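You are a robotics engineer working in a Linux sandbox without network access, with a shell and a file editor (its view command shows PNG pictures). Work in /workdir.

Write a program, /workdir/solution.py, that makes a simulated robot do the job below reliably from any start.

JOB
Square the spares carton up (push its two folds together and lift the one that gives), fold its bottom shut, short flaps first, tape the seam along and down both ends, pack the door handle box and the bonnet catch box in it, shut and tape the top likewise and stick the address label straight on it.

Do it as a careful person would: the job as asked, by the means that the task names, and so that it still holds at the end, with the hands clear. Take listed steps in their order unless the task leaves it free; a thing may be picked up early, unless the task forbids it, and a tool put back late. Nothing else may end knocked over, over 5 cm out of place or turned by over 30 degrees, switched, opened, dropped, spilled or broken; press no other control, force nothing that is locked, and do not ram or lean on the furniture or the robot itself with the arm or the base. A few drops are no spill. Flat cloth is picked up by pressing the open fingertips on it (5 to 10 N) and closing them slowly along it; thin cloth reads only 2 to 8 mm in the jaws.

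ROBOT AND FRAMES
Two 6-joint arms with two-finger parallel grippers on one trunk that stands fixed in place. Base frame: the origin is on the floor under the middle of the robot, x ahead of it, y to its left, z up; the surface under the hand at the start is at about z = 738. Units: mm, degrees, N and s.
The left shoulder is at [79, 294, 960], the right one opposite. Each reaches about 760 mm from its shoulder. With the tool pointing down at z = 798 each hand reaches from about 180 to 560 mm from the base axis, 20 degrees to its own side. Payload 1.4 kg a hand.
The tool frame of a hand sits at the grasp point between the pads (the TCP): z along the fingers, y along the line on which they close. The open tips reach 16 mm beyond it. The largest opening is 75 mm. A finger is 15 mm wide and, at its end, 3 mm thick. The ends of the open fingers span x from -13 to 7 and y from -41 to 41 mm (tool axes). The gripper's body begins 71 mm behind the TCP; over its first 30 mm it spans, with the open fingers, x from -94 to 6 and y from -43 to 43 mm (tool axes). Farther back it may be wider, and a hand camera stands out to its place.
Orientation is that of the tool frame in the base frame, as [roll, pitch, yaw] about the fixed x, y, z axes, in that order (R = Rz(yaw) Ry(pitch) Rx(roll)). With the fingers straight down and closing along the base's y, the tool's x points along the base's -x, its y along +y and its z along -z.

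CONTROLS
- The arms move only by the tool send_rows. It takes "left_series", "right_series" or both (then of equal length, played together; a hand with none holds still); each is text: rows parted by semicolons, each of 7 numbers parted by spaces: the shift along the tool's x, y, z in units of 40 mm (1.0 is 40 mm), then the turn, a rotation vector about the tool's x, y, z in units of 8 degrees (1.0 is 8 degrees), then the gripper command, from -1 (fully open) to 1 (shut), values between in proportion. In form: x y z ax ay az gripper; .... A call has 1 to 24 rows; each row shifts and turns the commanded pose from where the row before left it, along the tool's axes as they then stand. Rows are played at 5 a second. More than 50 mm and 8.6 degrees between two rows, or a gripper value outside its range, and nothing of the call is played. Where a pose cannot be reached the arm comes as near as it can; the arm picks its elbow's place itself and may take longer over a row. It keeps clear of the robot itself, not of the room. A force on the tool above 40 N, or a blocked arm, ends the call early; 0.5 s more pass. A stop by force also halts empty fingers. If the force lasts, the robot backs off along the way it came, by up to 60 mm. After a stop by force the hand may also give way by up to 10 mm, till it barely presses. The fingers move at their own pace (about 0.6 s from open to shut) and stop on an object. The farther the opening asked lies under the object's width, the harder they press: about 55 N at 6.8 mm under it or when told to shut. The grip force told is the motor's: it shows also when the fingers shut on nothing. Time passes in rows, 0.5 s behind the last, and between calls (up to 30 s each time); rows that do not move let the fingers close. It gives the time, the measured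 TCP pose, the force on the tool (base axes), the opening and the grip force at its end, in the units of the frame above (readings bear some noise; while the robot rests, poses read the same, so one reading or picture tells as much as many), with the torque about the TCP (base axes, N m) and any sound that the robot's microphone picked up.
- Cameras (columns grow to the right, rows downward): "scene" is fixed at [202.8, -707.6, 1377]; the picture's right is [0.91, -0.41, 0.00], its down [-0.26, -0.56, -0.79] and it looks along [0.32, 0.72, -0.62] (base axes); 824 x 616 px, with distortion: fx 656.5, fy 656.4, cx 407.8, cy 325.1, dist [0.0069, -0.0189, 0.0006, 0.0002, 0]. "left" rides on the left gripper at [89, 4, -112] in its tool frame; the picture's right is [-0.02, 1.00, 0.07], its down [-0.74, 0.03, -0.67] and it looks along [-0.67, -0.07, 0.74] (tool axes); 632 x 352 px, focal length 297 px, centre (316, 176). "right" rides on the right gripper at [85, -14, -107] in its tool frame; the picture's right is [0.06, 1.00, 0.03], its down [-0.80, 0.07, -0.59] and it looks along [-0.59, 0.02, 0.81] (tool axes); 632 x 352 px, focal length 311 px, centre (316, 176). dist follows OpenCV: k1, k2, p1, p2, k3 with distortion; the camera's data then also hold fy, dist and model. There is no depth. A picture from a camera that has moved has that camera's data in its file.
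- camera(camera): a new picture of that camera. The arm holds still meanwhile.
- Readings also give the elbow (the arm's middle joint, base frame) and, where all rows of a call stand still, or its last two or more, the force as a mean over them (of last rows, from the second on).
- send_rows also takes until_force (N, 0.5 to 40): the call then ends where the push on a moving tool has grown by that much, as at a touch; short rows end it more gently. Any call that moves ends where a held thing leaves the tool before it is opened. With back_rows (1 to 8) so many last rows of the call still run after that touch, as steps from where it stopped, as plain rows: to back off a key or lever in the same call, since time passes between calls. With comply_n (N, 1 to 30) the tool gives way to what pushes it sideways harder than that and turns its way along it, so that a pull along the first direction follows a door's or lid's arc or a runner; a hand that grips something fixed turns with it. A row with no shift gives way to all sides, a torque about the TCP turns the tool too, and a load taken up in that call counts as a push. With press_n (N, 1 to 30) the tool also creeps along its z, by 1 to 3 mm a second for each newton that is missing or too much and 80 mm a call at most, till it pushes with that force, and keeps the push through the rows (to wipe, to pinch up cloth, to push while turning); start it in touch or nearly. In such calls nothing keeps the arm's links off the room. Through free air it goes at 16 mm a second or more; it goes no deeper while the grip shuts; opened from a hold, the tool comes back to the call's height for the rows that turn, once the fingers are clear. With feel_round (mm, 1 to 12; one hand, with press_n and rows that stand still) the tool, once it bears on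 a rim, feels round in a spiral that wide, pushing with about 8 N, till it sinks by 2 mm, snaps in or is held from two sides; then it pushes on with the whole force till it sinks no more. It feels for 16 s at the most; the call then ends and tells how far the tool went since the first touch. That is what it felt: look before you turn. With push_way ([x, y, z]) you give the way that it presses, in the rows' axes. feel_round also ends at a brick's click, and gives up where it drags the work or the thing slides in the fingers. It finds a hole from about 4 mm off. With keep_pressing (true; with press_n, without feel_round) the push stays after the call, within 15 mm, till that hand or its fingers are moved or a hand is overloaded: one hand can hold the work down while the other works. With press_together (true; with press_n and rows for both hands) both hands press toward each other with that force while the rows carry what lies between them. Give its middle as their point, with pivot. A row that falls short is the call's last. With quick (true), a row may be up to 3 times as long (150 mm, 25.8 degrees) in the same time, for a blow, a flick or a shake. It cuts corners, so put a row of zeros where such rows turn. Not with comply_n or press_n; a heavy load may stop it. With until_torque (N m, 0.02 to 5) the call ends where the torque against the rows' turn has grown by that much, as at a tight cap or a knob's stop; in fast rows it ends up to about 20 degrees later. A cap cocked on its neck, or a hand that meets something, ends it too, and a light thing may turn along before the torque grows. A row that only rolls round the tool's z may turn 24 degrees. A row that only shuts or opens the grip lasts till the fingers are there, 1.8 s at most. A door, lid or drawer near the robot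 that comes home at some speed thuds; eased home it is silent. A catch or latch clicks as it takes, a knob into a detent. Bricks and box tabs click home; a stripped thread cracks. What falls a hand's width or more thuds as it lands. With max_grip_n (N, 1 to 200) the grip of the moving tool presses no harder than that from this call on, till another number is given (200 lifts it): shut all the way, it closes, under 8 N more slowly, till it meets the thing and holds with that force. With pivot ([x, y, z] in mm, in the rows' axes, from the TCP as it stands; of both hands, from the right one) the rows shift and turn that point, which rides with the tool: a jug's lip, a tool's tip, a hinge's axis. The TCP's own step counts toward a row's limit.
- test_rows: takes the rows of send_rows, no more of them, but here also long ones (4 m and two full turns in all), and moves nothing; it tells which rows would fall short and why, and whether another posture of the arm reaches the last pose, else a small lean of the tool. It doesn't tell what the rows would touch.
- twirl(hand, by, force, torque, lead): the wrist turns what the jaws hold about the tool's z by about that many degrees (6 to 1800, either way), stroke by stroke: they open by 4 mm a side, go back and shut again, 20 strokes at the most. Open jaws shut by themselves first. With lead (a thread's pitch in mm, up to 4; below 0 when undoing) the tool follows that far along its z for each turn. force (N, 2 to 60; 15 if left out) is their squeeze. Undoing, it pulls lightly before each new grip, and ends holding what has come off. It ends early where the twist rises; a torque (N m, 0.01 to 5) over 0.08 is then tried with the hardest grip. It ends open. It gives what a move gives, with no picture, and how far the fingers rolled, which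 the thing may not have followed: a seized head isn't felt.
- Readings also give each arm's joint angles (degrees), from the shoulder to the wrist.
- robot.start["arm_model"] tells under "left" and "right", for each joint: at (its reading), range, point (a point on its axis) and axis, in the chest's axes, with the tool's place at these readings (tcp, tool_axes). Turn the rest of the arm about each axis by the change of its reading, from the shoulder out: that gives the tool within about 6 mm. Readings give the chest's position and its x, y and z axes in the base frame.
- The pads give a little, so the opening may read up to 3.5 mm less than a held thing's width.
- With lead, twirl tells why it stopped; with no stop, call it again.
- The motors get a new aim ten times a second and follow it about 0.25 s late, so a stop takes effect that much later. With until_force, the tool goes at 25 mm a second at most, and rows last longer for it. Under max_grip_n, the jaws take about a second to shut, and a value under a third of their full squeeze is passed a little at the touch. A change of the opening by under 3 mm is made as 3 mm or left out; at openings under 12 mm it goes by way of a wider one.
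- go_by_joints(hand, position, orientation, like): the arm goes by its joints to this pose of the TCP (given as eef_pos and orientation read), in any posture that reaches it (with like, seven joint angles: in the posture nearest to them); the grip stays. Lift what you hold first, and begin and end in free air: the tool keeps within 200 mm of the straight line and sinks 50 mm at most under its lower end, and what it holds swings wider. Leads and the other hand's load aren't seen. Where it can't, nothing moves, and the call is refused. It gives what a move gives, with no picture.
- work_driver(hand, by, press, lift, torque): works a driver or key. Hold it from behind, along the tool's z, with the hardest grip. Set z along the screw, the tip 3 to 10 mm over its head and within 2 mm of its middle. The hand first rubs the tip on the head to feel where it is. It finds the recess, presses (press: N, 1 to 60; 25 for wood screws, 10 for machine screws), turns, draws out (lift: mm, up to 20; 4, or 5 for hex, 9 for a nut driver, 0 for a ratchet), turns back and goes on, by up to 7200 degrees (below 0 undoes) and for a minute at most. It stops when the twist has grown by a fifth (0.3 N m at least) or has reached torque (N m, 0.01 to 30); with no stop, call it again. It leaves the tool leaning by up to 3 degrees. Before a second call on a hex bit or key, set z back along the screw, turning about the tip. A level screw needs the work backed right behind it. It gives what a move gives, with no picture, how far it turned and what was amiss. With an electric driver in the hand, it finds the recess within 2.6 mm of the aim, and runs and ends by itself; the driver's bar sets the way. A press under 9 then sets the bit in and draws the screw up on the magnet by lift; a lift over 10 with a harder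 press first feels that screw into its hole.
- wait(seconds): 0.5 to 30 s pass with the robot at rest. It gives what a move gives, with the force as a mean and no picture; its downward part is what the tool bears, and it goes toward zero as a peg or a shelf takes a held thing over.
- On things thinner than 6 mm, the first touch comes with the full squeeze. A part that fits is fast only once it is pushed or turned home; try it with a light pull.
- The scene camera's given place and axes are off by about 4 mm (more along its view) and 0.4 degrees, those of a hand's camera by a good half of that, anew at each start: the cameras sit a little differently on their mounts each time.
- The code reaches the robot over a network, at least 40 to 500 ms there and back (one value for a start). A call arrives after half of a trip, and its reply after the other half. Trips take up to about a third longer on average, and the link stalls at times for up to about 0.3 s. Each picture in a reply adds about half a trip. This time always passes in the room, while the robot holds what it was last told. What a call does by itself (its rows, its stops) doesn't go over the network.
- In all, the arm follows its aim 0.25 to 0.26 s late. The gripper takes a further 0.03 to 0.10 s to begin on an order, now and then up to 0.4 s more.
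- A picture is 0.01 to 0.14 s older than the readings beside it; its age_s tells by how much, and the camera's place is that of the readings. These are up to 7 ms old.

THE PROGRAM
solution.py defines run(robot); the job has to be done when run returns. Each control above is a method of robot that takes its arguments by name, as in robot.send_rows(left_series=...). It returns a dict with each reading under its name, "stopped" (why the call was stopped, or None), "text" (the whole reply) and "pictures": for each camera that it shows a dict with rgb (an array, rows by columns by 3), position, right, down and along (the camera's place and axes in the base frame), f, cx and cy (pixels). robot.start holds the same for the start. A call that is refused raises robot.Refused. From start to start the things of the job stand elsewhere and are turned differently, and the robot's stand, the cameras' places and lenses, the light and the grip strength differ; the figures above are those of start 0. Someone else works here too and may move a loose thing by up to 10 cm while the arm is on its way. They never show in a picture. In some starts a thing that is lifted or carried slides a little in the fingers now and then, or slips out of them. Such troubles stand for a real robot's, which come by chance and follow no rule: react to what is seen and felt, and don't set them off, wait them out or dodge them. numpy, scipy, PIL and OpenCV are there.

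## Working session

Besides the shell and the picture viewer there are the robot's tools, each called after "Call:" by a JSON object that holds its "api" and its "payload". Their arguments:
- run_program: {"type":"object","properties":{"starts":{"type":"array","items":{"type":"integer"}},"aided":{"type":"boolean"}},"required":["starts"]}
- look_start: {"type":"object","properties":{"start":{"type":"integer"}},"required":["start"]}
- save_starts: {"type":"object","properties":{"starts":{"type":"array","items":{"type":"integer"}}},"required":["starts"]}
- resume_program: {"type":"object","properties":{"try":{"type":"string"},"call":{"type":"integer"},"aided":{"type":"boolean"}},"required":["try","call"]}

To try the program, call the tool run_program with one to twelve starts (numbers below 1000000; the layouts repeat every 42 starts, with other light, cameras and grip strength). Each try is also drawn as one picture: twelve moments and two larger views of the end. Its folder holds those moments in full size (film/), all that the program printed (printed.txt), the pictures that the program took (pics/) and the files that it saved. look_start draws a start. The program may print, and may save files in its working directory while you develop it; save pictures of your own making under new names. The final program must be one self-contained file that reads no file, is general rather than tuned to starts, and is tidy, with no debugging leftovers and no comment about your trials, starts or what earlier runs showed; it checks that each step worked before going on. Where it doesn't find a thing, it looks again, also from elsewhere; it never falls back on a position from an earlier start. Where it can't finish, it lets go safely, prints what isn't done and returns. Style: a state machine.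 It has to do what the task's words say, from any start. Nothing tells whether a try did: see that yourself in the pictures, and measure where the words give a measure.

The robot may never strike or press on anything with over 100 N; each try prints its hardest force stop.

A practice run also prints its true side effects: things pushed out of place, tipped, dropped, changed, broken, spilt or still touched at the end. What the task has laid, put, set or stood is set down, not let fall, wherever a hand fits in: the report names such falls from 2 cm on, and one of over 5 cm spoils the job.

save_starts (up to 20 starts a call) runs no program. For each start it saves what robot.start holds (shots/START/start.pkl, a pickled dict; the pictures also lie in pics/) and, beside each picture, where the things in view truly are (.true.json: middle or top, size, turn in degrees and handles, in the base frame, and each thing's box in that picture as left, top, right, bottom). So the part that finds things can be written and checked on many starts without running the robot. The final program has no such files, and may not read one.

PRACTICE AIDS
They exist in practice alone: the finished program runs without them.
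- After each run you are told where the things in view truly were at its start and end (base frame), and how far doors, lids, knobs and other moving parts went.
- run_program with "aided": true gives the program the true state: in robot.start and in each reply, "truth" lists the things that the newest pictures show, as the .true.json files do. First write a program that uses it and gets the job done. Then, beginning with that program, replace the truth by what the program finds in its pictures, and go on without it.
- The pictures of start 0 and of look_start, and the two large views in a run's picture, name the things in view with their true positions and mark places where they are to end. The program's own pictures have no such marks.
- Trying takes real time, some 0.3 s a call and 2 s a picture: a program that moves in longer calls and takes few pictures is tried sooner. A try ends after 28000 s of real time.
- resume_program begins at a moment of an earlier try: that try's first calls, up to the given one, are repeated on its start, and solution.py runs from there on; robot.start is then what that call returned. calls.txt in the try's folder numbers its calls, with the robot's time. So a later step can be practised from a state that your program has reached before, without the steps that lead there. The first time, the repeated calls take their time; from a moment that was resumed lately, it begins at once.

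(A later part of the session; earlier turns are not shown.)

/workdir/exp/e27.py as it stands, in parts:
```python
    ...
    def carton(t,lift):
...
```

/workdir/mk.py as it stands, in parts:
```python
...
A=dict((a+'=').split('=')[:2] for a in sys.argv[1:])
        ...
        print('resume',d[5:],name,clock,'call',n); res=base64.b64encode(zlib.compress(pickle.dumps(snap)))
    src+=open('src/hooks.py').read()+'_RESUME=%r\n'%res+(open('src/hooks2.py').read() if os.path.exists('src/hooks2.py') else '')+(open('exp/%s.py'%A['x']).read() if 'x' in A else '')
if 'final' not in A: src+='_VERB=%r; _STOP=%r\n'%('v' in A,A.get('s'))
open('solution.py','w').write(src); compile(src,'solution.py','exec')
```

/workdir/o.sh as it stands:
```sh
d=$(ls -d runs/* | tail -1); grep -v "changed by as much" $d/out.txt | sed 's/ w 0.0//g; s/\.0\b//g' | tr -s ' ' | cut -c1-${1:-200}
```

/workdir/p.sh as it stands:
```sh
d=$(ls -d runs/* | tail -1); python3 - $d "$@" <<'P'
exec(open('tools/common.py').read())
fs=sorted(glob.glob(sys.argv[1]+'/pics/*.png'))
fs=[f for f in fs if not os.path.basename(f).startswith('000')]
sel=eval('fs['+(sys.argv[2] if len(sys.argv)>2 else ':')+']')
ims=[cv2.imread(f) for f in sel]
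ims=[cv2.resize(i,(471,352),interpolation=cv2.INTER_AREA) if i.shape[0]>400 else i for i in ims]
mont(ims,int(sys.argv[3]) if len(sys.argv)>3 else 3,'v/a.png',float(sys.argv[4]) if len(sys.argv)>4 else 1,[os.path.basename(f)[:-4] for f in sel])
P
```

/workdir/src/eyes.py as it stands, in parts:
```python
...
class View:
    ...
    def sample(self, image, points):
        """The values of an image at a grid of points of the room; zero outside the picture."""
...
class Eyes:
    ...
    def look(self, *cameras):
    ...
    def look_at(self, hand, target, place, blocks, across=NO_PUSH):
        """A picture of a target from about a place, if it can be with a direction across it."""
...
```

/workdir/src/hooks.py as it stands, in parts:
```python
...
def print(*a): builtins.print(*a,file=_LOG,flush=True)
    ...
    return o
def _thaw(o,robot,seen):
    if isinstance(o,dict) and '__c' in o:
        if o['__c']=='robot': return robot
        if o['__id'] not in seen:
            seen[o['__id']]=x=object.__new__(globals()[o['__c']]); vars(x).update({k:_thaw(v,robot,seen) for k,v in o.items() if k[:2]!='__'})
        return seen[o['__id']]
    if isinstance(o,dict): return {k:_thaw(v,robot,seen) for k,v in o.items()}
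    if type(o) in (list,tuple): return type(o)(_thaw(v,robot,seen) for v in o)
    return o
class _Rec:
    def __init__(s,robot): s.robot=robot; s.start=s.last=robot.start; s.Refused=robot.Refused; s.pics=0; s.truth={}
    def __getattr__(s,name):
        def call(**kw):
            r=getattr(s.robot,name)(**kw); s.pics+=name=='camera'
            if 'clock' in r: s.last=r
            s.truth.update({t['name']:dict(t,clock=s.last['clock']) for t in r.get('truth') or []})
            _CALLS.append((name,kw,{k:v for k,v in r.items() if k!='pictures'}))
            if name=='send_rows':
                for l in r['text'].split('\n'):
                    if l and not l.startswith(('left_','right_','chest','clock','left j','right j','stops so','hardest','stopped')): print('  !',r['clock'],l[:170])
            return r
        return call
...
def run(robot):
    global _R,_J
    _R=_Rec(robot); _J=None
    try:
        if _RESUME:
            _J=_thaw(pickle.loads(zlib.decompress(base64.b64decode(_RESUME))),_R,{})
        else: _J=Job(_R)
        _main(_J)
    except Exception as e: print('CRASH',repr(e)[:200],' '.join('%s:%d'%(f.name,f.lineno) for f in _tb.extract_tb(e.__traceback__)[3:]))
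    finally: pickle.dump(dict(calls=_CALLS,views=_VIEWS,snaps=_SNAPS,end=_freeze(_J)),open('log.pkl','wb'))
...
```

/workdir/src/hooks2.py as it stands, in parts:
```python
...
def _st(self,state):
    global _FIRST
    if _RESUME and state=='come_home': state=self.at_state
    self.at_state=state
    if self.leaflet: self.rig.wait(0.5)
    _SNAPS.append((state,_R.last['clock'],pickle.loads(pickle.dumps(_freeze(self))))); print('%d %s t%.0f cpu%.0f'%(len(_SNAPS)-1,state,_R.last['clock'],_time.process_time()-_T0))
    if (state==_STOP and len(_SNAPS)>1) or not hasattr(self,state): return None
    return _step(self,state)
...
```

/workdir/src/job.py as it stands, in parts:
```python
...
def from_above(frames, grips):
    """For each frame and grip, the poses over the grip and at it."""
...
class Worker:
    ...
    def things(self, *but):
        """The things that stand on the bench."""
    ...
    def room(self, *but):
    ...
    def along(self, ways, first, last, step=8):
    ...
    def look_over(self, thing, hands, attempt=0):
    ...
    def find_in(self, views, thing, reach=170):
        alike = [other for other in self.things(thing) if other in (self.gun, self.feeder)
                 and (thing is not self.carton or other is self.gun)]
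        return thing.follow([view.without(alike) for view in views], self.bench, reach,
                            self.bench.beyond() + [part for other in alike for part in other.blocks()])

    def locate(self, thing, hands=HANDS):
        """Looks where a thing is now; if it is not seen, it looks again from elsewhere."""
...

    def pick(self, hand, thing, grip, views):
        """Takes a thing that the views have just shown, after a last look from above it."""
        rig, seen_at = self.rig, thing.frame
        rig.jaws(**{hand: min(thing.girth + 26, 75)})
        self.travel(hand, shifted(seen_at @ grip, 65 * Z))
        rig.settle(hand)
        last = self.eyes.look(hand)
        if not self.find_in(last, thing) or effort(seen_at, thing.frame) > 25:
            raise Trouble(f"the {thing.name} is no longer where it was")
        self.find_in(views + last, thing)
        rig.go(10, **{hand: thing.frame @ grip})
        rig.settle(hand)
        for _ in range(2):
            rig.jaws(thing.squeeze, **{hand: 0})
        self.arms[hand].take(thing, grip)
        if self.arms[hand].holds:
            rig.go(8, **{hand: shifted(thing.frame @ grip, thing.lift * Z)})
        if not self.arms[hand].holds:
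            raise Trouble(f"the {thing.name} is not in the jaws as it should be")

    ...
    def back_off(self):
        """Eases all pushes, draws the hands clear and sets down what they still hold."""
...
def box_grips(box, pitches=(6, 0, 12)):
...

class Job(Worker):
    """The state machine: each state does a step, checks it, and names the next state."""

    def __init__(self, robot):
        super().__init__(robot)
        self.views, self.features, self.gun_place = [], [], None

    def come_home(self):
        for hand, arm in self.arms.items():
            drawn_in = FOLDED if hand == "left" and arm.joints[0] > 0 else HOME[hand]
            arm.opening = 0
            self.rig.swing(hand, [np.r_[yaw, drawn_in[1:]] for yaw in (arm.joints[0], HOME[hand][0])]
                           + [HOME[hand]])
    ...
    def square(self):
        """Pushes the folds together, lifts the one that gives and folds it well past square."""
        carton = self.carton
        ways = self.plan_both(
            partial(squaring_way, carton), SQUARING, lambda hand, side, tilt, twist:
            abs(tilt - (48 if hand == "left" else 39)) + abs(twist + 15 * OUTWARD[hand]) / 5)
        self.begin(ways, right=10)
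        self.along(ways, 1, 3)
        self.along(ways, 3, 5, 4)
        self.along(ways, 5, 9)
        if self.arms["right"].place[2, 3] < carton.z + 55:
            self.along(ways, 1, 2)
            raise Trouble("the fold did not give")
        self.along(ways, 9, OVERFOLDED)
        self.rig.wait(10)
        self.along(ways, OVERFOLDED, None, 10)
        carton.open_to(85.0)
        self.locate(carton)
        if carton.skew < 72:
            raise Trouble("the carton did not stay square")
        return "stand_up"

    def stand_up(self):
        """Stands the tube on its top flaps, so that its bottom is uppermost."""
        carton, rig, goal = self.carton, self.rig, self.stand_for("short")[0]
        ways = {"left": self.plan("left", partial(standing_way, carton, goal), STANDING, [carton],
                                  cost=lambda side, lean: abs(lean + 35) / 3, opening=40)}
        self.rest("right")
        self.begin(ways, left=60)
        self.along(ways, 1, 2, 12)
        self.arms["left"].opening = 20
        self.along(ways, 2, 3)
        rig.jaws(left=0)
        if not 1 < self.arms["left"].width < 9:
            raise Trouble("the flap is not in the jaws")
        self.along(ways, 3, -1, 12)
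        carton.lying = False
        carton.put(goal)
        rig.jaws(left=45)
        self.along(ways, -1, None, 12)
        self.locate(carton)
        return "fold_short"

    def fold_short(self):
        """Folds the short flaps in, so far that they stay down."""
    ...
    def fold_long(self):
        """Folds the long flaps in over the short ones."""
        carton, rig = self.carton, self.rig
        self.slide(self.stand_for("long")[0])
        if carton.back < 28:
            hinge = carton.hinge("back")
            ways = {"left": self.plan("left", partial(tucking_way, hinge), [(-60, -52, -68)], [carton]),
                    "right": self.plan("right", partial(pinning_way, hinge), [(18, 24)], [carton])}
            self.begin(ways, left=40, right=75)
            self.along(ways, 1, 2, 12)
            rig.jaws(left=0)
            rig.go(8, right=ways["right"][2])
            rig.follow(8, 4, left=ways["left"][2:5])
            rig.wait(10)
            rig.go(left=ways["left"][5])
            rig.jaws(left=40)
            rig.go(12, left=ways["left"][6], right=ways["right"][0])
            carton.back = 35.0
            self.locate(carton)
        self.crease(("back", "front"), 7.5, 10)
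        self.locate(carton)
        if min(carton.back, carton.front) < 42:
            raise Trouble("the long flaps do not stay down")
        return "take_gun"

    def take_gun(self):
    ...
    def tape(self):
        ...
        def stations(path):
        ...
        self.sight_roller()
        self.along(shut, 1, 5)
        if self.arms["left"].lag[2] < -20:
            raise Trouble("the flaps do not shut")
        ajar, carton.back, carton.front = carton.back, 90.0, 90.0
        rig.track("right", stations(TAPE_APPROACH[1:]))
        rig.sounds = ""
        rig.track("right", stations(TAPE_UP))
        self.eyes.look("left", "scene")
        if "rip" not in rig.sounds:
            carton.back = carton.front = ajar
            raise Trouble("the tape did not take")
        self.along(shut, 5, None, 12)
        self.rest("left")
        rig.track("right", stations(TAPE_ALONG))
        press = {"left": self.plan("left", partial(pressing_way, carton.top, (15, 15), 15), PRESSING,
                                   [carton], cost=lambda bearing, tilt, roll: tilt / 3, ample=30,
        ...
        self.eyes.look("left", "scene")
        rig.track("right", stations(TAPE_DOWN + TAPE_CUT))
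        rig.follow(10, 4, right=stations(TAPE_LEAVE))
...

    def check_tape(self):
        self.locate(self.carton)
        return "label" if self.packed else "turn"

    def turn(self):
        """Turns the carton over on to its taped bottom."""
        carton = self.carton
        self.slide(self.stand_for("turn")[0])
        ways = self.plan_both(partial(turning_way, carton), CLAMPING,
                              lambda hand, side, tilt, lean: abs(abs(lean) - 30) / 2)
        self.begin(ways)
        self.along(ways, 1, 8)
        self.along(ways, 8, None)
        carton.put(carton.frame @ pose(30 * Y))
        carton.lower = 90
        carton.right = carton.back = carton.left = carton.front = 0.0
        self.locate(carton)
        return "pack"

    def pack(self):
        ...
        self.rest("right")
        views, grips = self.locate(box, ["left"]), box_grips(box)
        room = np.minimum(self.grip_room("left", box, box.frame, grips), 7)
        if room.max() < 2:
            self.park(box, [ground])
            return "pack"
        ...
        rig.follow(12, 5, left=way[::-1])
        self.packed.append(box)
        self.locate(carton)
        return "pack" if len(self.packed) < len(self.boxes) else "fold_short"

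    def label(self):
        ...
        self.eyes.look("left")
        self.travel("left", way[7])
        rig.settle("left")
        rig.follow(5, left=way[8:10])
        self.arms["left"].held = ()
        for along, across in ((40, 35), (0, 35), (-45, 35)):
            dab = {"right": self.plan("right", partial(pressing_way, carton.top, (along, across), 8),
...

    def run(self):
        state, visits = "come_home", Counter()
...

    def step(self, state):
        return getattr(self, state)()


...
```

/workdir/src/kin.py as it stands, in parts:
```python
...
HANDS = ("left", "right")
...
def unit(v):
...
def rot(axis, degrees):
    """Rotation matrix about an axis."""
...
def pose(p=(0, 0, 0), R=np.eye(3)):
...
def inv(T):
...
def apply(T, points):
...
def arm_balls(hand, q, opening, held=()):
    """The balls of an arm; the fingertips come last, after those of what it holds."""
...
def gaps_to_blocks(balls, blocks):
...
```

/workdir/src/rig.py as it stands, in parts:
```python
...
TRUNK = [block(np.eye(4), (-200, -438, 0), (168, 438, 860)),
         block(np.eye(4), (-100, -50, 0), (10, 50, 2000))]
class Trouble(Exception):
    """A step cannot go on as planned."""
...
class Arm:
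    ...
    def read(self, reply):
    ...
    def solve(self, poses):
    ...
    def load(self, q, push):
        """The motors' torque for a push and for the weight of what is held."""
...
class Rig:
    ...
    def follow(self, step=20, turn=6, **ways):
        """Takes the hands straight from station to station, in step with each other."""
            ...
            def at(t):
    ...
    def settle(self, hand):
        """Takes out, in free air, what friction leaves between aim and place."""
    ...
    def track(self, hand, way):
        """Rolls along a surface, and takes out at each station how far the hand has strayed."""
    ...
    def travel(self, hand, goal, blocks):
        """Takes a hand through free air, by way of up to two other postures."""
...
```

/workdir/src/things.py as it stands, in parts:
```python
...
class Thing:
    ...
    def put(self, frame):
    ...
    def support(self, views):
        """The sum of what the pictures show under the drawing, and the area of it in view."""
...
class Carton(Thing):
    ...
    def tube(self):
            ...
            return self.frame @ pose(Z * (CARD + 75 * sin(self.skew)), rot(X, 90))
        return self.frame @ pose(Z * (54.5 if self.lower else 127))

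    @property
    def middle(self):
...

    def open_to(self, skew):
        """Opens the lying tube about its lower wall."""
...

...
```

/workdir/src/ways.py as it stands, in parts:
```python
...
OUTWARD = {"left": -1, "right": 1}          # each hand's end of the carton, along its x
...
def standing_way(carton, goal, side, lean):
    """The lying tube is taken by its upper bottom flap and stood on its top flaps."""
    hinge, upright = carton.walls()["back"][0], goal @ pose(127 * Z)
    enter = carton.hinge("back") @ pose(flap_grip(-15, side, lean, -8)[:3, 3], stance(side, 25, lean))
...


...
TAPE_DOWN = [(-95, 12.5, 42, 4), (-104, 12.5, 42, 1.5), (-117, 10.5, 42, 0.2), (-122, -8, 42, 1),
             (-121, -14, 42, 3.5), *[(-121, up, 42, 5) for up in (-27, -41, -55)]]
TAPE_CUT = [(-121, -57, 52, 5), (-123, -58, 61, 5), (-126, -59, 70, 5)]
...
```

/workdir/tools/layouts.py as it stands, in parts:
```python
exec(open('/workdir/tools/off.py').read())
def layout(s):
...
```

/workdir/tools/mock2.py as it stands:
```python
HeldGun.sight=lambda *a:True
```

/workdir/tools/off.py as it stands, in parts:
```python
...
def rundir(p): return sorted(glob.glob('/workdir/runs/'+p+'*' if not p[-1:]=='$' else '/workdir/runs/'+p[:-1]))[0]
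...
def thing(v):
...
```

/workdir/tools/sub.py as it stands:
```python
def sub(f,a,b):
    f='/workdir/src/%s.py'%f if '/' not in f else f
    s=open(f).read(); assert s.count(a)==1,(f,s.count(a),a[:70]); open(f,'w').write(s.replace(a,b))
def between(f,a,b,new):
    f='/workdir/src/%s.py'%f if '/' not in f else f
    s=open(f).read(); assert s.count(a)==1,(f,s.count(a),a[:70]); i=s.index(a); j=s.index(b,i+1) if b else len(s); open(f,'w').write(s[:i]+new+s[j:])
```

Call:
{"api": "resume_program", "payload": {"try": "058_start13", "call": 513, "aided": true}}

```text
start 13: the program ran to its end; ended at 1131 s after 150 calls; force stops 0; side effects: none; picture: runs/059_start13/film.png
truly, at the start (base frame, mm): spares carton middle [394.0, -155.0, 740.0], turned -100.0 degrees; door handle box middle [347.0, 103.0, 755.0], turned -130.0 degrees; spares carton inside top [350.0, -148.0, 817.0], turned -100.0 degrees; bonnet catch box middle [358.0, 258.0, 756.0], turned 29.0 degrees; address label middle [545.0, 205.0, 814.0], turned -101.0 degrees; spares carton left bottom flap middle [316.0, -111.0, 747.0], turned to 0.0 degrees (shut 90.0, open 0.0); spares carton front bottom flap middle [307.0, -140.0, 740.0], turned to 0.0 degrees (shut 90.0, open 0.0); label feeder middle [571.0, 199.0, 776.0], turned -101.0 degrees; spares carton left wall middle [399.0, -126.0, 747.0], turned to 2.0 degrees (shut 90.0, open 0.0); spares carton back bottom flap middle [281.0, -288.0, 749.0], turned to 0.0 degrees (shut 90.0, open 0.0); spares carton right bottom flap middle [280.0, -318.0, 743.0], turned to -0.0 degrees (shut 90.0, open 0.0); spares carton back wall middle [368.0, -303.0, 749.0], turned to 178.0 degrees (shut 90.0, open 0.0); spares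 carton left top flap middle [483.0, -140.0, 747.0], turned to 0.0 degrees (shut 90.0, open 0.0); spares carton front top flap middle [482.0, -171.0, 740.0], turned to 0.0 degrees (shut 90.0, open 0.0); spares carton right wall middle [363.0, -333.0, 743.0], turned to 2.0 degrees (shut 90.0, open 0.0); spares carton back top flap middle [456.0, -318.0, 749.0], turned to 0.0 degrees (shut 90.0, open 0.0)
truly, at the end (base frame, mm): spares carton middle [453.0, 9.0, 791.0], turned -52.0 degrees; door handle box middle [433.0, -24.0, 763.0], turned 129.0 degrees; spares carton inside top [393.0, -38.0, 746.0], turned -52.0 degrees; bonnet catch box middle [370.0, -68.0, 763.0], turned -52.0 degrees; address label middle [545.0, 205.0, 814.0], turned -101.0 degrees; spares carton right top flap middle [461.0, -125.0, 876.0], turned to 0.0 degrees (shut 90.0, open 0.0); spares carton back top flap middle [337.0, -91.0, 880.0], turned to 0.5 degrees (shut 90.0, open 0.0); spares carton front top flap middle [453.0, 9.0, 880.0], turned to 1.1 degrees (shut 90.0, open 0.0); spares carton left top flap middle [328.0, 44.0, 876.0], turned to -1.3 degrees (shut 90.0, open 0.0); spares carton right wall middle [461.0, -125.0, 791.0], turned to 87.4 degrees (shut 90.0, open 0.0); spares carton back wall middle [337.0, -91.0, 791.0], turned to 92.6 degrees (shut 90.0, open 0.0); spares carton right bottom flap middle [436.0, -96.0, 744.0], turned to 90.0 degrees (shut 90.0, open 0.0); spares carton left wall middle [329.0, 43.0, 791.0], turned to 87.4 degrees (shut 90.0, open 0.0); spares carton back bottom flap middle [367.0, -67.0, 740.0], turned to 90.3 degrees (shut 90.0, open 0.0); spares carton front bottom flap middle [423.0, -14.0, 740.0], turned to 90.2 degrees (shut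 90.0, open 0.0); spares carton left bottom flap middle [354.0, 14.0, 744.0], turned to 90.0 degrees (shut 90.0, open 0.0)
truly, parts that move: spares carton left bottom flap turns from 90 (shut) to 0 (open) degrees: 0 at the start, 0 to 90.2 on the way, 90 at the end; spares carton front bottom flap turns from 90 (shut) to 0 (open) degrees: 0 at the start, 0 to 90.4 on the way, 90.2 at the end; spares carton left wall turns from 90 (shut) to 0 (open) degrees: 2 at the start, 2 to 87.6 on the way, 87.4 at the end; spares carton back bottom flap turns from 90 (shut) to 0 (open) degrees: 0 at the start, 0 to 90.3 on the way, 90.3 at the end; spares carton right bottom flap turns from 90 (shut) to 0 (open) degrees: -0 at the start, -0 to 91 on the way, 90 at the end; spares carton back wall turns from 90 (shut) to 0 (open) degrees: 178 at the start, 92.4 to 178 on the way, 92.6 at the end; spares carton left top flap turns from 90 (shut) to 0 (open) degrees: 0 at the start, -1.3 to 0 on the way, -1.3 at the end; spares carton front top flap turns from 90 (shut) to 0 (open) degrees: 0 at the start, 0 to 2 on the way, 1.1 at the end
```

```bash
cd /workdir && sh o.sh | grep -v 'heard: rip$'
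```

```text
0 pack t891 cpu0
 choose left (-1, 35, 25)
 choose right (1, 35, 25)
 t901 l [-151 -34 79] lag [-3 -5 -5] w0 r [68 4 74] lag [-5 2 1] w0 
 t902 l [-154 -38 79] lag [-2 -5 -5] w0 r [64 7 74] lag [-5 1 1] w0 
 t902 l [-154 -39 79] lag [-3 -5 -4] w0 r [64 7 74] lag [-6 0 0] w0 
 t905 l [-137 -2 74] lag [1 2 0] w0 r [135 0 75] lag [ 1 0 -1] w0 
 see carton #3 (386 -37 -51) err [ 1 -1 2] -0.1 skew 92/93 rblf 3/0 3/1 0/-0 0/0 0.96
 see door h #4 (325 120 -140) err [ 2 -2 0] 0.2 0.33
 see door h #5 (326 119 -141) err [ 3 -3 0] -0.5 0.32
 choose left (40, 45)
 t933 l [-189 48 71] lag [2 2 0] w0 
 see door h #6 (313 129 -135) err [-1 -4 0] 0.1 0.31
 t944 l [-174 51 77] lag [-1 0 0] w70 
 see door h #7 (316 135 -135) err [3 3 0] -0.9 0.45
 see door h #7 (316 135 -136) err [3 2 0] -0.9 0.40
 t948 l [-176 58 13] lag [-2 0 -1] w70 
 t949 l [-178 59 10] lag [ 1 -1 1] w70 
 t955 l [-180 55 75] lag [3 0 5] w41 
 t957 l [-179 60 38] lag [ 0 2 -3] w41 
 t958 l [-180 61 33] lag [1 1 1] w41 
 t959 l [-180 61 17] lag [1 0 2] w41 
 t962 l [-181 64 73] lag [2 0 3] w64 
1 pack t963 cpu7
 see door h #8 (320 135 -140) err [ 2 -2 0] 0.1 0.33
 choose left (1, 16, 0)
 t970 l [-176 61 76] lag [1 0 1] w70 
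 see door h #9 (320 139 -140) err [2 2 0] -0.5 0.45
 see door h #9 (319 139 -140) err [2 1 0] -0.2 0.40
 t974 l [-179 61 12] lag [1 2 0] w70 
 t975 l [-180 63 10] lag [1 0 2] w70 
 t981 l [-181 60 76] lag [3 0 4] w41 
 t988 l [ -8 0 241] lag [0 0 0] w41 
 t993 l [12 43 37] lag [1 1 0] w41 
 t999 l [ -3 -2 229] lag [0 2 4] w51 
 see carton #12 (388 -35 -51) err [0 0 2] -0.8 skew 93/93 rblf 3/0 3/1 0/0 0/0 0.88
2 pack t1010 cpu10
 see bonnet #13 (345 264 30) err [3 2 0] -0.2 0.30
 see bonnet #14 (344 263 30) err [2 1 0] -0.4 0.29
 t1024 l [-259 163 81] lag [0 0 0] w75 
 see bonnet #15 (347 264 30) err [5 1 0] -0.8 0.59
 see bonnet #15 (347 264 30) err [4 1 0] -0.6 0.53
 t1028 l [-257 166 17] lag [ 0 0 -1] w75 
 t1029 l [-257 166 16] lag [-1 0 0] w75 
 t1035 l [-260 155 76] lag [1 1 3] w48 
 t1037 l [-259 148 37] lag [-2 0 -3] w48 
 t1038 l [-261 147 34] lag [1 1 0] w48 
 t1039 l [-263 145 18] lag [3 3 1] w48 
 t1042 l [-260 155 77] lag [3 3 4] w69 
3 pack t1043 cpu13
 see bonnet #16 (333 260 20) err [0 0 0] -0.6 0.32
 choose left (1, 16, 0)
 t1053 l [-263 147 78] lag [ 0 -1 -1] w75 
 see bonnet #17 (336 260 20) err [4 0 0] -0 0.51
 see bonnet #17 (336 260 21) err [4 0 0] 0.1 0.46
 t1057 l [-261 150 13] lag [ 0 0 -1] w75 
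 t1058 l [-262 149 12] lag [1 0 0] w75 
 t1063 l [-264 145 77] lag [1 0 2] w48 
 t1068 l [ -9 0 239] lag [0 0 2] w48 
 t1074 l [ 9 -45 36] lag [3 4 0] w48 
 t1079 l [ -4 0 227] lag [1 0 8] w58 
 see carton #20 (388 -35 -51) err [1 0 2] -0.8 skew 93/93 rblf 3/0 3/1 0/-1 0/0 0.67 NOT FOUND
 see carton #23 (388 -35 -51) err [1 0 2] -0.8 skew 93/93 rblf 3/0 3/1 0/-1 0/0 0.63 NOT FOUND
 see carton #26 (388 -35 -51) err [1 0 2] -0.8 skew 93/93 rblf 3/0 3/1 0/-1 0/0 0.68 NOT FOUND
 see carton #29 (388 -35 -51) err [1 0 2] -0.8 skew 93/93 rblf 3/0 3/1 0/-1 0/0 0.69 NOT FOUND
TROUBLE pack the carton was not found
CRASH Trouble('the carton was not found') _st:2281 step:2178 pack:2114 locate:1623
```

```bash
cd /workdir && sh p.sh -12: 4 0.7; cat tools/off.py
```

```text
"""offline: load a run's views with the real program's classes"""
import sys,pickle,json,glob,os,time
sys.path.insert(0,'/workdir/tools')
from mont import mont
for _n in ('kin','rig','eyes','things'):
    if os.path.exists('/workdir/src/%s.py'%_n): exec(compile(open('/workdir/src/%s.py'%_n).read(),'/workdir/src/%s.py'%_n,'exec'))
np.set_printoptions(precision=1,suppress=True,linewidth=170)
def rundir(p): return sorted(glob.glob('/workdir/runs/'+p+'*' if not p[-1:]=='$' else '/workdir/runs/'+p[:-1]))[0]
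class _A: pass
def load_views(d):
    L=pickle.load(open(d+'/log.pkl','rb'))
    fs=[f for f in sorted(glob.glob(d+'/pics/*.png')) if not os.path.basename(f).startswith('000')]
    V=[]
    for v in L['views']:
        if v['number']==0: continue
        f=fs[v['number']-1]; P=json.load(open(f[:-4]+'.json')); P['rgb']=cv2.imread(f)[:,:,::-1]
        arms={}
        for h in HANDS:
            a=arms[h]=_A(); a.read_joints=q=v['joints'][h]; a.width=v['widths'][h]; a.held=v.get('held',{}).get(h,()); a.reading=link_frames(h,q)[-1]
            if int(os.path.basename(d)[:3])<49:
                q=q+droop(h,q); q[0]=np.clip(V[-1].joints[h][0] if V else 0,q[0]-.08,q[0]+.08); a.read_joints=q
        w=View(v['camera'],P,arms); w.place=v['place']; w.given=v['given'] if int(os.path.basename(d)[:3])>=49 else w.given; w.file=f; w.number=v['number']; V.append(w)
    cams=[c for c in L['calls'] if c[0]=='camera']
    for w in V: w.truth={t['name']:t for t in cams[w.number-1][2].get('truth') or []}
    return L,V
def calibrated(d):
    L,V=load_views(d); c=d+'/cal.pkl'
    if not os.path.exists(c):
        cal,spots,n=Calibration.fitted(V,[features_of(v) for v in V]); pickle.dump((vars(cal),spots,n),open(c,'wb'))
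    v,spots,n=pickle.load(open(c,'rb')); cal=Calibration(); vars(cal).update(v)
    T={}
    casts={c:colour_cast([w for w in V if w.camera==c]) for c in CAMERAS}
    for w in V: w.develop(cal,casts[w.camera]); T.update(w.truth)
    return cal,spots,V,T
def draw(v,things,half=None,n=240):
    im=v.rgb[:,:,::-1].copy(); k=1; o=np.zeros(2)
    if half:
        m=things[0].middle; k=n/2/(half*v.lens[0,0]/max(v.depths(m),50)); o=n/2-k*v.pixels(m); im=cv2.warpAffine(im,np.array([[k,0,o[0]],[0,k,o[1]]]),(n,n),flags=cv2.INTER_CUBIC)
    for t in things:
        for c,_ in t.parts():
            c=apply(t.frame,c)
            if v.depths(c).min()>10: cv2.polylines(im,[cv2.convexHull(((v.pixels(c)*k+o)*16).astype(np.int32))],True,(0,255,0),1,cv2.LINE_AA,4)
    return im
def developed(d,numbers=None):
    L,V=load_views(rundir(d)); S=L['end']; cal=Calibration(); vars(cal).update(S['eyes']['calibration']); V={v.number:v for v in V if numbers is None or v.number in numbers}
    for v in V.values(): v.develop(cal,S['eyes']['casts'][v.camera])
    L['cal']=cal
    return L,V
def thing(v):
    t=object.__new__(globals()[v['__c']]); vars(t).update({a:b for a,b in v.items() if a[:2]!='__'}); return t
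```

View /workdir/v/a.png

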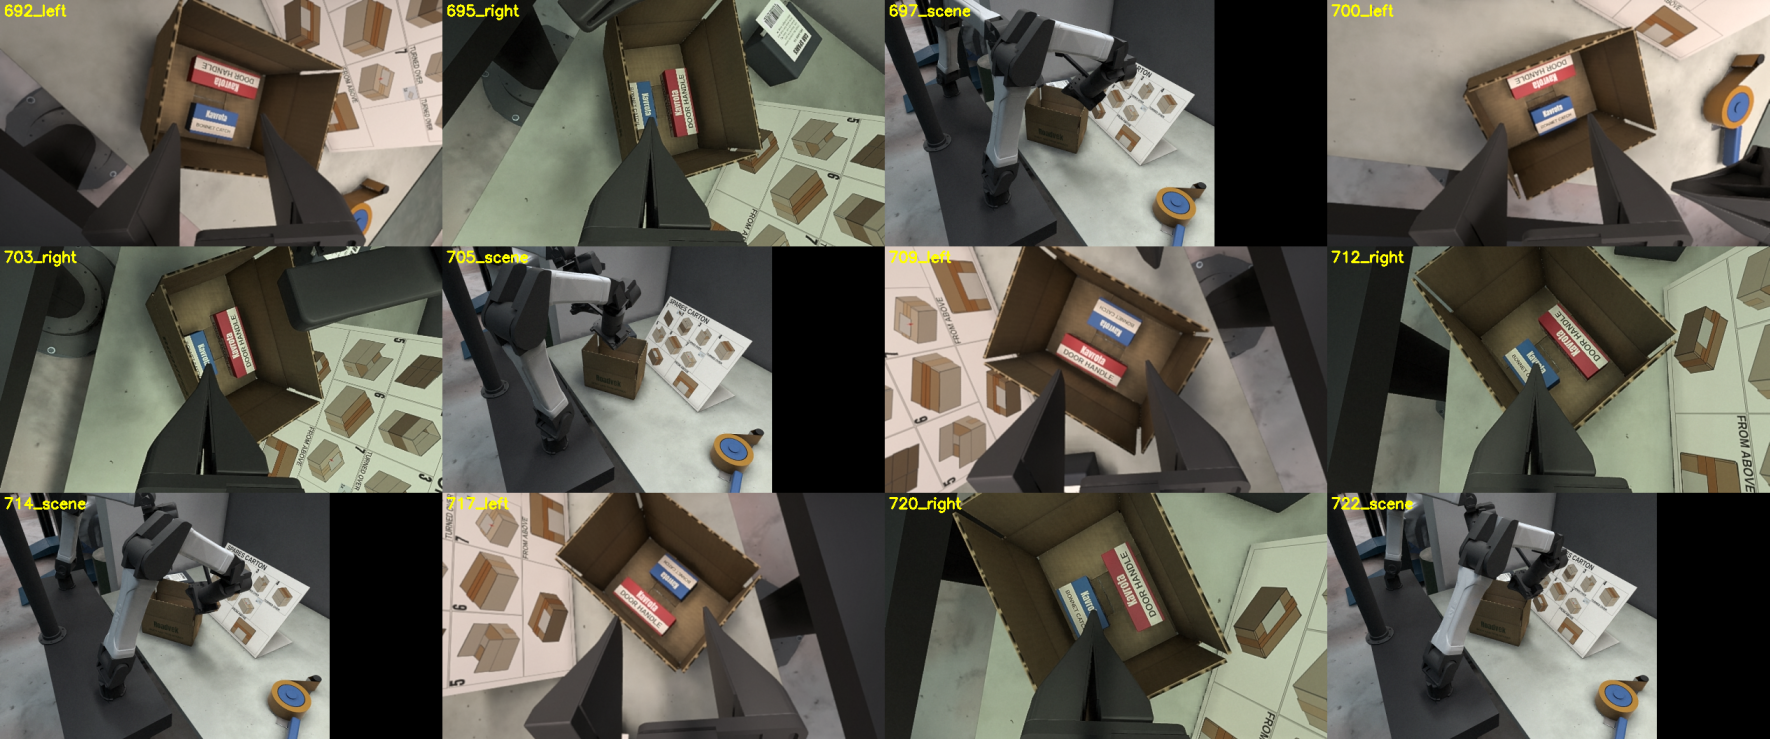

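```bash
cd /workdir && cat tools/mock.py && cat > tools/snap.py <<'E'
"""J=job('059',k): the Job of a snapshot (k=None: end), offline"""
import sys,pickle,glob,os,time
exec(open('/workdir/tools/off.py').read())
for _n in ('ways','job'): exec(compile(open('/workdir/src/%s.py'%_n).read(),'/workdir/src/%s.py'%_n,'exec'))
_h=open('/workdir/src/hooks.py').read(); exec(_h[_h.index('def _thaw'):_h.index('class _Rec')])
def job(d,k=None):
    L=pickle.load(open(rundir(d)+'/log.pkl','rb')); return _thaw(L['end'] if k is None else L['snaps'][k][2],None,{})
def why(J,hand,T,blocks,opening=0,held=()):
    q,m=J.arms[hand].solve(T); b=arm_balls(hand,q,opening,held); g=np.array([gaps_to_blocks(b,[k]) for k in blocks+TRUNK])[:,1:-4]; i,j=np.unravel_index(g.argmin(),g.shape)
    return 'q %s margin %.0f gap %.0f block %d/%d ball %d'%(q.round(),m,g.min(),i,len(blocks),j+1)
E
python3 - <<'E'
exec(open('/workdir/tools/snap.py').read())
J=job('059',0); J.carton.put(J.bench.at(386,-37,-51))
for b,p in zip(J.boxes,((325,120,-140),(345,264,30))):
    b.put(J.bench.at(*p))
    for g in box_grips(b):
        print(b.name,[why(J,'left',T,J.room(b),min(b.girth+26,75)) for T in from_above(b.frame,g[None])[0]])
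E
```

```text
"""python3 tools/mock.py STARTS [v] [s=STOP] : plans the whole job with perfect perception and an ideal robot"""
import sys,traceback
exec(open('/workdir/tools/layouts.py').read())
for _n in ('ways','job'): exec(compile(open('/workdir/src/%s.py'%_n).read(),'/workdir/src/%s.py'%_n,'exec'))
class Mock:
    Refused=KeyError
    def __init__(s,k): s.start=pickle.load(open(f'/workdir/shots/{k}/start.pkl','rb')); s.t=0; s.calls=0; s.pics=0
    def reply(s):
        r=dict(stopped=None,text='',heard='rip snap'); s.calls+=1
        for h,a in s.job.arms.items():
            q=a.joints; T=link_frames(h,q-droop(h,q))[-1]; r[h+'_eef_pos']=T[:3,3]; r[h+'_orientation']=Rotation.from_matrix(T[:3,:3]).as_euler('xyz',degrees=True)
            w=a.opening; j=s.job; r[h+'_force']=np.zeros(3)
            for t in (j.gun,*j.boxes):
                if j.leaflet and (a.thing is t or (t in j.things() and gaps_to_blocks((a.aim[:3,3],0),t.blocks())<0)): w=max(w,t.girth-1)
            if w==0 and j.leaflet and gaps_to_blocks((a.aim[:3,3],0),j.carton.blocks())<25: w=3
            r[h+'_width']=w
        return r
    def send_rows(s,**k): s.t+=0.7+0.2*max(v.count(';')+1 for n,v in k.items() if 'series' in n); return s.reply()
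    def wait(s,seconds): s.t+=seconds+.2; return s.reply()
def _look(self,*c): self.rig.wait(.5); self.rig.robot.pics+=len(c); return list(c)
Eyes.look=_look; Worker.find_in=lambda *a,**k:True
if os.path.exists('/workdir/tools/mock2.py'): exec(open('/workdir/tools/mock2.py').read())
def make(k):
    m=Mock(k%42); j=m.job=Job(m); j.come_home(); f='/workdir/v/survey%d.pkl'%(k%42)
    if os.path.exists(f):
        S=pickle.load(open(f,'rb')); j.leaflet=object.__new__(Leaflet); j.bench=object.__new__(Bench)
        for t,v in zip((j.carton,j.gun,j.feeder,j.leaflet,j.bench,*j.boxes),(S['carton'],S['gun'],S['feeder'],S['leaflet'],S['bench'],*S['boxes'])): vars(t).update({a:b for a,b in v.items() if a[:2]!='__'})
    else:
        A=layout(k%42); j.bench=A['bench']; j.carton=A['carton']; j.boxes=[A['door'],A['bonnet']]; j.feeder=A.get('feeder') or Feeder(); j.gun=A.get('gun') or Gun(); j.leaflet=A.get('leaflet') or object.__new__(Leaflet)
        for n,t,p in (('feeder',j.feeder,(360,-150,0,-100)),('gun',j.gun,(260,-910,0,-10)),('leaflet',j.leaflet,(560,-500,0,-92))):
            if n not in A: t.put(j.bench.frame@level(*p))
    j.gun_place=j.gun.frame
    return m,j
def keep_surveys():
    for d in sorted(glob.glob('/workdir/runs/*/log.pkl')):
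        if int(d.split('/')[-2][:3])<49: continue
        f='/workdir/v/survey%d.pkl'%(int(d.split('start')[1].split('/')[0].split('_')[0])%42)
        if not os.path.exists(f):
            S=pickle.load(open(d,'rb'))['snaps']
            if len(S)>2 and S[0][0]=='come_home' and S[2][0]=='lay_out': pickle.dump(S[2][2],open(f,'wb'))
if __name__=='__main__' and len(sys.argv)>1:
    keep_surveys(); A=dict((a+'=').split('=')[:2] for a in sys.argv[2:])
    if 'v' in A:
        _c=Rig.choose
        def ch(self,h,mk,o,b,cost=None,**k):
            r=_c(self,h,mk,o,b,*([cost] if cost else []),**k); print('   choose',h,r if np.ndim(r[0])==0 else '',self.rate(h,np.array([poses_of(mk(*r))]),b,**k)); return r
        Rig.choose=ch
    for k in eval('['+sys.argv[1]+']'):
        m,j=make(k); state='lay_out'; t0=time.time(); seq=[]
        try:
            while state and hasattr(j,state) and state!=A.get('s') and len(seq)<40:
                if 'v' in A: print(state,round(m.t))
                seq.append(state); state=j.step(state)
            print(k,'ok',state,'t%.0f calls %d pics %d cpu %.0f'%(m.t,m.calls,m.pics,time.time()-t0),'lay_outs',seq.count('lay_out'))
        except Exception as e:
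            print(k,'FAIL',state,len(seq),repr(e)[:70],' '.join('%s:%d'%(f.name,f.lineno) for f in traceback.extract_tb(e.__traceback__)[2:6]))
door handle box ['q [-39.  19. 119.  43.  -6. 101.] margin 12 gap -2 block 9/23 ball 24', 'q [-39.  29. 123.  29.  -6. 101.] margin 12 gap -15 block 9/23 ball 9']
door handle box ['q [-30.  21. 116.  41.   6. -70.] margin 47 gap -2 block 9/23 ball 23', 'q [-30.  31. 120.  27.   6. -70.] margin 48 gap -5 block 6/23 ball 9']
door handle box ['q [-42.  19. 120.  41.   0.  98.] margin 15 gap -2 block 9/23 ball 24', 'q [-42.  29. 124.  27.   0.  98.] margin 15 gap -16 block 9/23 ball 9']
door handle box ['q [-27.  23. 114.  43.   0. -67.] margin 45 gap -2 block 9/23 ball 23', 'q [-27.  33. 118.  29.   0. -67.] margin 51 gap -2 block 10/23 ball 23']
door handle box ['q [-36.  20. 117.  46. -12. 105.] margin 9 gap -2 block 9/23 ball 24', 'q [-36.  30. 121.  32. -12. 105.] margin 9 gap -23 block 6/23 ball 9']
door handle box ['q [-33.  20. 118.  39.  11. -72.] margin 46 gap -2 block 9/23 ball 23', 'q [-33.  29. 122.  25.  11. -72.] margin 46 gap -16 block 6/23 ball 9']
bonnet catch box ['q [ -4.  17. 122.  36.   3. -34.] margin 52 gap -2 block 1/23 ball 20', 'q [ -4.  27. 127.  21.   3. -34.] margin 48 gap -2 block 1/23 ball 20']
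bonnet catch box ['q [-11.  11. 130.  44.  -4. 140.] margin -26 gap 9 block 1/23 ball 18', 'q [-11.  22. 134.  28.  -4. 140.] margin -26 gap 9 block 1/23 ball 18']
bonnet catch box ['q [ -2.  21. 117.  42.   0. -32.] margin 46 gap -5 block 1/23 ball 20', 'q [ -2.  31. 121.  28.   0. -32.] margin 54 gap -5 block 1/23 ball 20']
bonnet catch box ['q [-13.   8. 134.  38.   0. 137.] margin -23 gap 15 block 1/23 ball 18', 'q [-13.  20. 139.  21.   0. 137.] margin -23 gap 15 block 1/23 ball 18']
bonnet catch box ['q [ -6.  13. 127.  30.   7. -36.] margin 48 gap 1 block 1/23 ball 20', 'q [ -6.  24. 132.  15.   7. -36.] margin 43 gap 1 block 1/23 ball 20']
bonnet catch box ['q [ -8.  15. 124.  50.  -7. 142.] margin -29 gap 4 block 1/23 ball 18', 'q [ -8.  25. 129.  35.  -7. 142.] margin -29 gap 4 block 1/23 ball 18']
```

```bash
cd /workdir && python3 - <<'E'
exec(open('/workdir/tools/sub.py').read())
# --- things
sub('things','''        return self.frame @ pose(Z * (54.5 if self.lower else 127))

''','''        return self.frame @ pose(Z * self.waist)

    @property
    def waist(self):
        """The height of its middle when it stands: on its bottom, or on its open flaps."""
        return 54.5 if self.lower else 127

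''')
sub('things','''    def open_to(self, skew):''','''    def contains(self, thing):
        return np.all(np.abs(apply(inv(self.frame), thing.middle)[:2]) < (105, 75))

    def tape_contrast(self, views):
        """Down the left end, along the top and down the right end: by how much the colour of the
        seam differs from that of the card on both sides; NaN where no picture shows it."""
        faces = [(pose((-109, 0, -26), rot(Y, -90)), 16), (np.eye(4), 96), (pose((109, 0, -26), rot(Y, 90)), 16)]
        contrasts = []
        for face, half in faces:
            face, contrast = self.top @ face, np.nan
            grid = apply(face, [[(x, y + dy, 0) for y in (-43, 0, 43) for dy in range(-9, 10, 3)]
                                for x in range(-half, half + 1, 8)])
            for view in views:
                if unit(view.place[:3, 3] - face[:3, 3]) @ face[:3, 2] > 0.3:
                    strips = np.log(view.sample(view.rgb, grid).reshape(-1, 3, 7, 3).mean(2) + 8)
                    differs = np.linalg.norm(np.diff(strips, axis=1), axis=2).min(1)
                    seen = view.sample(view.free, grid).min(1) > 0.99
                    contrast = np.fmax(contrast, np.where(seen, differs, np.nan))
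            contrasts.append(contrast)
        return contrasts

    def open_to(self, skew):''')
sub('ways','goal @ pose(127 * Z)','goal @ pose(carton.waist * Z)')
# --- job
sub('job','''        alike = [other for other in self.things(thing) if other in (self.gun, self.feeder)
                 and (thing is not self.carton or other is self.gun)]''','''        alike = [other for other in self.things(thing)
                 if other is self.gun or other is self.feeder and not isinstance(thing, Carton)]''')
sub('job','''    def pick(self, hand, thing, grip, views):''','''    def locate_either_way(self):
        """Looks for the carton when it is not known whether it lies or stands."""
        views = self.look_over(self.carton, HANDS)
        guesses = [copy.copy(self.carton), copy.copy(self.carton)]
        guesses[1].lying = not self.carton.lying or self.carton.skew < 20
        found = [guess for guess in guesses if self.find_in(views, guess, 250)]
        if not found:
            return self.locate(self.carton)
        vars(self.carton).update(vars(max(found, key=lambda guess: guess.support(views)[0])))
        return views

    def pick(self, hand, thing, grip, views):''')
sub('job','''        self.views, self.features, self.gun_place = [], [], None
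''','''        self.views, self.features, self.gun_place = [], [], None
        self.done, self.failed = set(), None

    @property
    def end(self):
        return "top" if self.packed else "bottom"
''')
sub('job','''            raise Trouble("the carton did not stay square")
''','''            raise Trouble("the carton did not stay square")
        self.done.add("square the carton")
''')
sub('job','''        self.along(ways, -1, None, 12)
        self.locate(carton)
        return "fold_short"''','''        self.along(ways, -1, None, 12)
        self.locate_either_way()
        if carton.lying:
            raise Trouble("the carton does not stand")
        return "pack" if carton.lower else "fold_short"''')
sub('job','''"""Stands the tube on its top flaps, so that its bottom is uppermost."""''','''"""Stands the lying carton up, with the end that faces the robot uppermost."""''')
sub('job','''            raise Trouble("the long flaps do not stay down")
''','''            raise Trouble("the long flaps do not stay down")
        self.done.add(f"fold the {self.end}")
''')
sub('job','''        self.eyes.look("left", "scene")
        if "rip"''','''        if "rip"''')
sub('job','''        self.eyes.look("left", "scene")
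        rig.track("right", stations(TAPE_DOWN + TAPE_CUT))''','''        rig.track("right", stations(TAPE_DOWN + TAPE_CUT))''')
between('job','    def check_tape(self):','    def turn(self):','''    def check_tape(self):
        """Looks at the seam and at both ends."""
        carton = self.carton
        views = self.locate(carton)
        for hand, end in OUTWARD.items():
            target, place = apply(carton.top, [(60 * end, 0, -20), (260 * end, 0, 190)])
            with suppress(NoRoom):
                views += self.eyes.look_at(hand, target, place, self.room())
        print(*[np.round(100 * c) for c in carton.tape_contrast(views)])
        if min(carton.back, carton.front) < 78:
            raise Trouble("the tape does not hold the flaps")
        self.done.add(f"tape the {self.end}")
        return "label" if self.packed else "turn"

''')
sub('job','''        carton.right = carton.back = carton.left = carton.front = 0.0
        self.locate(carton)
        return "pack"''','''        carton.right = carton.back = carton.left = carton.front = 0.0
        self.locate_either_way()
        return "stand_up" if carton.lying else "pack"''')
sub('job','''        views, grips = self.locate(box, ["left"]), box_grips(box)
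''','''        views, grips = self.locate(box, ["left"]), box_grips(box)
        if carton.contains(box):
            return "check_pack"
''')
sub('job','''        self.packed.append(box)
        self.locate(carton)
        return "pack" if len(self.packed) < len(self.boxes) else "fold_short"
''','''        return "check_pack"

    def check_pack(self):
        """Looks whether the box lies in the carton."""
        carton, box = self.carton, self.boxes[len(self.packed)]
        carton.sure = 0.45
        if not self.find_in(self.locate(carton)[:-1], box) or not carton.contains(box):
            raise Trouble(f"the {box.name} is not seen in the carton")
        self.packed.append(box)
        self.done.add(f"pack the {box.name}")
        return "pack" if len(self.packed) < len(self.boxes) else "fold_short"
''')
sub('job','''        self.travel("left", way[7])
        rig.settle("left")
''','''        self.travel("left", way[7])
        rig.settle("left")
        self.eyes.look("left")
        self.look_over(carton, ["right"])
''')
sub('job','''        rig.follow(5, left=way[8:10])
''','''        rig.follow(5, left=way[8:10])
        self.eyes.look("left", "right")
''')
between('job','    def run(self):','    def step(self, state):','''    def recover(self):
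        """Gets clear after a trouble, and finds from the carton's state where to go on."""
        self.back_off()
        if not self.leaflet:
            return "survey"
        self.locate_either_way()
        if self.carton.lying:
            return "lay_out" if self.carton.skew < 20 else "square" if self.carton.skew < 72 else "stand_up"
        if self.failed in ("stand_up", "turn") and self.carton.lower:
            return "pack"
        return GO_BACK.get(self.failed, self.failed)

    def give_up(self):
        for move in (self.back_off, *[partial(self.rest, hand) for hand in HANDS]):
            with suppress(Trouble, self.rig.robot.Refused):
                move()
        print("Not done:", "; ".join(step for step in STEPS if step not in self.done))

    def run(self):
        state, visits = "come_home", Counter()
        while state:
            visits[state, len(self.packed)] += 1
            if visits[state, len(self.packed)] > (12 if state == "recover" else 7):
                return self.give_up()
            try:
                state = self.step(state)
            except (Trouble, self.rig.robot.Refused) as trouble:
                print(f"{state}: {trouble}")
                self.failed = self.failed if state == "recover" else state
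                state = "recover"
        print("The carton is packed, taped and labelled.")

''')
sub('job','''class Job(Worker):''','''STEPS = ("square the carton", "fold the bottom", "tape the bottom", "pack the door handle box",
         "pack the bonnet catch box", "fold the top", "tape the top", "stick the label on",
         "put the tape gun back")
GO_BACK = {"stand_up": "fold_short", "tape": "take_gun", "check_tape": "take_gun", "check_pack": "pack"}


class Job(Worker):''')
sub('src/hooks2.py',"    if (state==_STOP and len(_SNAPS)>1) or not hasattr(self,state): return None","    if (state==_STOP and len(_SNAPS)>1) or not hasattr(self,state) or sum(s[0]=='recover' for s in _SNAPS)>_MAXREC: return None")
sub('./mk.py',"src+='_VERB=%r; _STOP=%r\\n'%('v' in A,A.get('s'))","src+='_VERB=%r; _STOP=%r; _MAXREC=%s\\n'%('v' in A,A.get('s'),A.get('m',99))")
E
python3 mk.py v r='059*':3 m=1
```

```text
resume 059_start13 pack 1043.3 call ['611', '1043.3', 's', 'wait']
```

```bash
cd /workdir && python3 - <<'E'
exec(open('/workdir/tools/sub.py').read())
sub('src/hooks.py',"        else: _J=Job(_R)","            for k,v in dict(done=set(),failed=None).items(): vars(_J).setdefault(k,v)\n        else: _J=Job(_R)")
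E
python3 mk.py v r='059*':3 m=1
```

```text
resume 059_start13 pack 1043.3 call ['611', '1043.3', 's', 'wait']
```

Call:
{"api": "resume_program", "payload": {"try": "059_start13", "call": 611, "aided": true}}

```text
start 13: the program ran to its end; ended at 1706 s after 341 calls; force stops 1, the hardest at 40 N; side effects: none; picture: runs/060_start13/film.png
truly, at the start (base frame, mm): spares carton middle [394.0, -155.0, 740.0], turned -100.0 degrees; door handle box middle [347.0, 103.0, 755.0], turned -130.0 degrees; spares carton inside top [350.0, -148.0, 817.0], turned -100.0 degrees; bonnet catch box middle [358.0, 258.0, 756.0], turned 29.0 degrees; address label middle [545.0, 205.0, 814.0], turned -101.0 degrees; spares carton left bottom flap middle [316.0, -111.0, 747.0], turned to 0.0 degrees (shut 90.0, open 0.0); spares carton front bottom flap middle [307.0, -140.0, 740.0], turned to 0.0 degrees (shut 90.0, open 0.0); label feeder middle [571.0, 199.0, 776.0], turned -101.0 degrees; spares carton left wall middle [399.0, -126.0, 747.0], turned to 2.0 degrees (shut 90.0, open 0.0); spares carton back bottom flap middle [281.0, -288.0, 749.0], turned to 0.0 degrees (shut 90.0, open 0.0); spares carton right bottom flap middle [280.0, -318.0, 743.0], turned to -0.0 degrees (shut 90.0, open 0.0); spares carton back wall middle [368.0, -303.0, 749.0], turned to 178.0 degrees (shut 90.0, open 0.0); spares carton left top flap middle [483.0, -140.0, 747.0], turned to 0.0 degrees (shut 90.0, open 0.0); spares carton front top flap middle [482.0, -171.0, 740.0], turned to 0.0 degrees (shut 90.0, open 0.0); spares carton right wall middle [363.0, -333.0, 743.0], turned to 2.0 degrees (shut 90.0, open 0.0); spares carton back top flap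 middle [456.0, -318.0, 749.0], turned to 0.0 degrees (shut 90.0, open 0.0)
truly, at the end (base frame, mm): spares carton middle [474.0, -49.0, 791.0], turned -44.0 degrees; address label middle [444.0, -81.0, 844.0], turned -132.0 degrees; spares carton back top flap middle [397.0, -134.0, 841.0], turned to 90.2 degrees (shut 90.0, open 0.0); spares carton back wall middle [370.0, -162.0, 791.0], turned to 91.6 degrees (shut 90.0, open 0.0); spares carton left top flap middle [373.0, -57.0, 838.0], turned to 90.0 degrees (shut 90.0, open 0.0); spares carton right top flap middle [471.0, -154.0, 838.0], turned to 90.0 degrees (shut 90.0, open 0.0); spares carton left wall middle [345.0, -31.0, 791.0], turned to 88.4 degrees (shut 90.0, open 0.0); spares carton front top flap middle [448.0, -76.0, 841.0], turned to 90.3 degrees (shut 90.0, open 0.0); spares carton back bottom flap middle [397.0, -134.0, 740.0], turned to 90.0 degrees (shut 90.0, open 0.0); spares carton right wall middle [499.0, -180.0, 791.0], turned to 88.4 degrees (shut 90.0, open 0.0)
truly, parts that move: spares carton left bottom flap turns from 90 (shut) to 0 (open) degrees: 0 at the start, 0 to 90 on the way, 89.8 at the end; spares carton front bottom flap turns from 90 (shut) to 0 (open) degrees: 0 at the start, 0 to 90.3 on the way, 90 at the end; spares carton left wall turns from 90 (shut) to 0 (open) degrees: 2 at the start, 2 to 88.4 on the way, 88.4 at the end; spares carton back bottom flap turns from 90 (shut) to 0 (open) degrees: 0 at the start, 0 to 90.3 on the way, 90 at the end; spares carton right bottom flap turns from 90 (shut) to 0 (open) degrees: -0 at the start, -0 to 90 on the way, 89.7 at the end; spares carton back wall turns from 90 (shut) to 0 (open) degrees: 178 at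 the start, 91.6 to 178 on the way, 91.6 at the end; spares carton left top flap turns from 90 (shut) to 0 (open) degrees: 0 at the start, -0.7 to 148.8 on the way, 90 at the end; spares carton front top flap turns from 90 (shut) to 0 (open) degrees: 0 at the start, -0.9 to 90.3 on the way, 90.3 at the end
```

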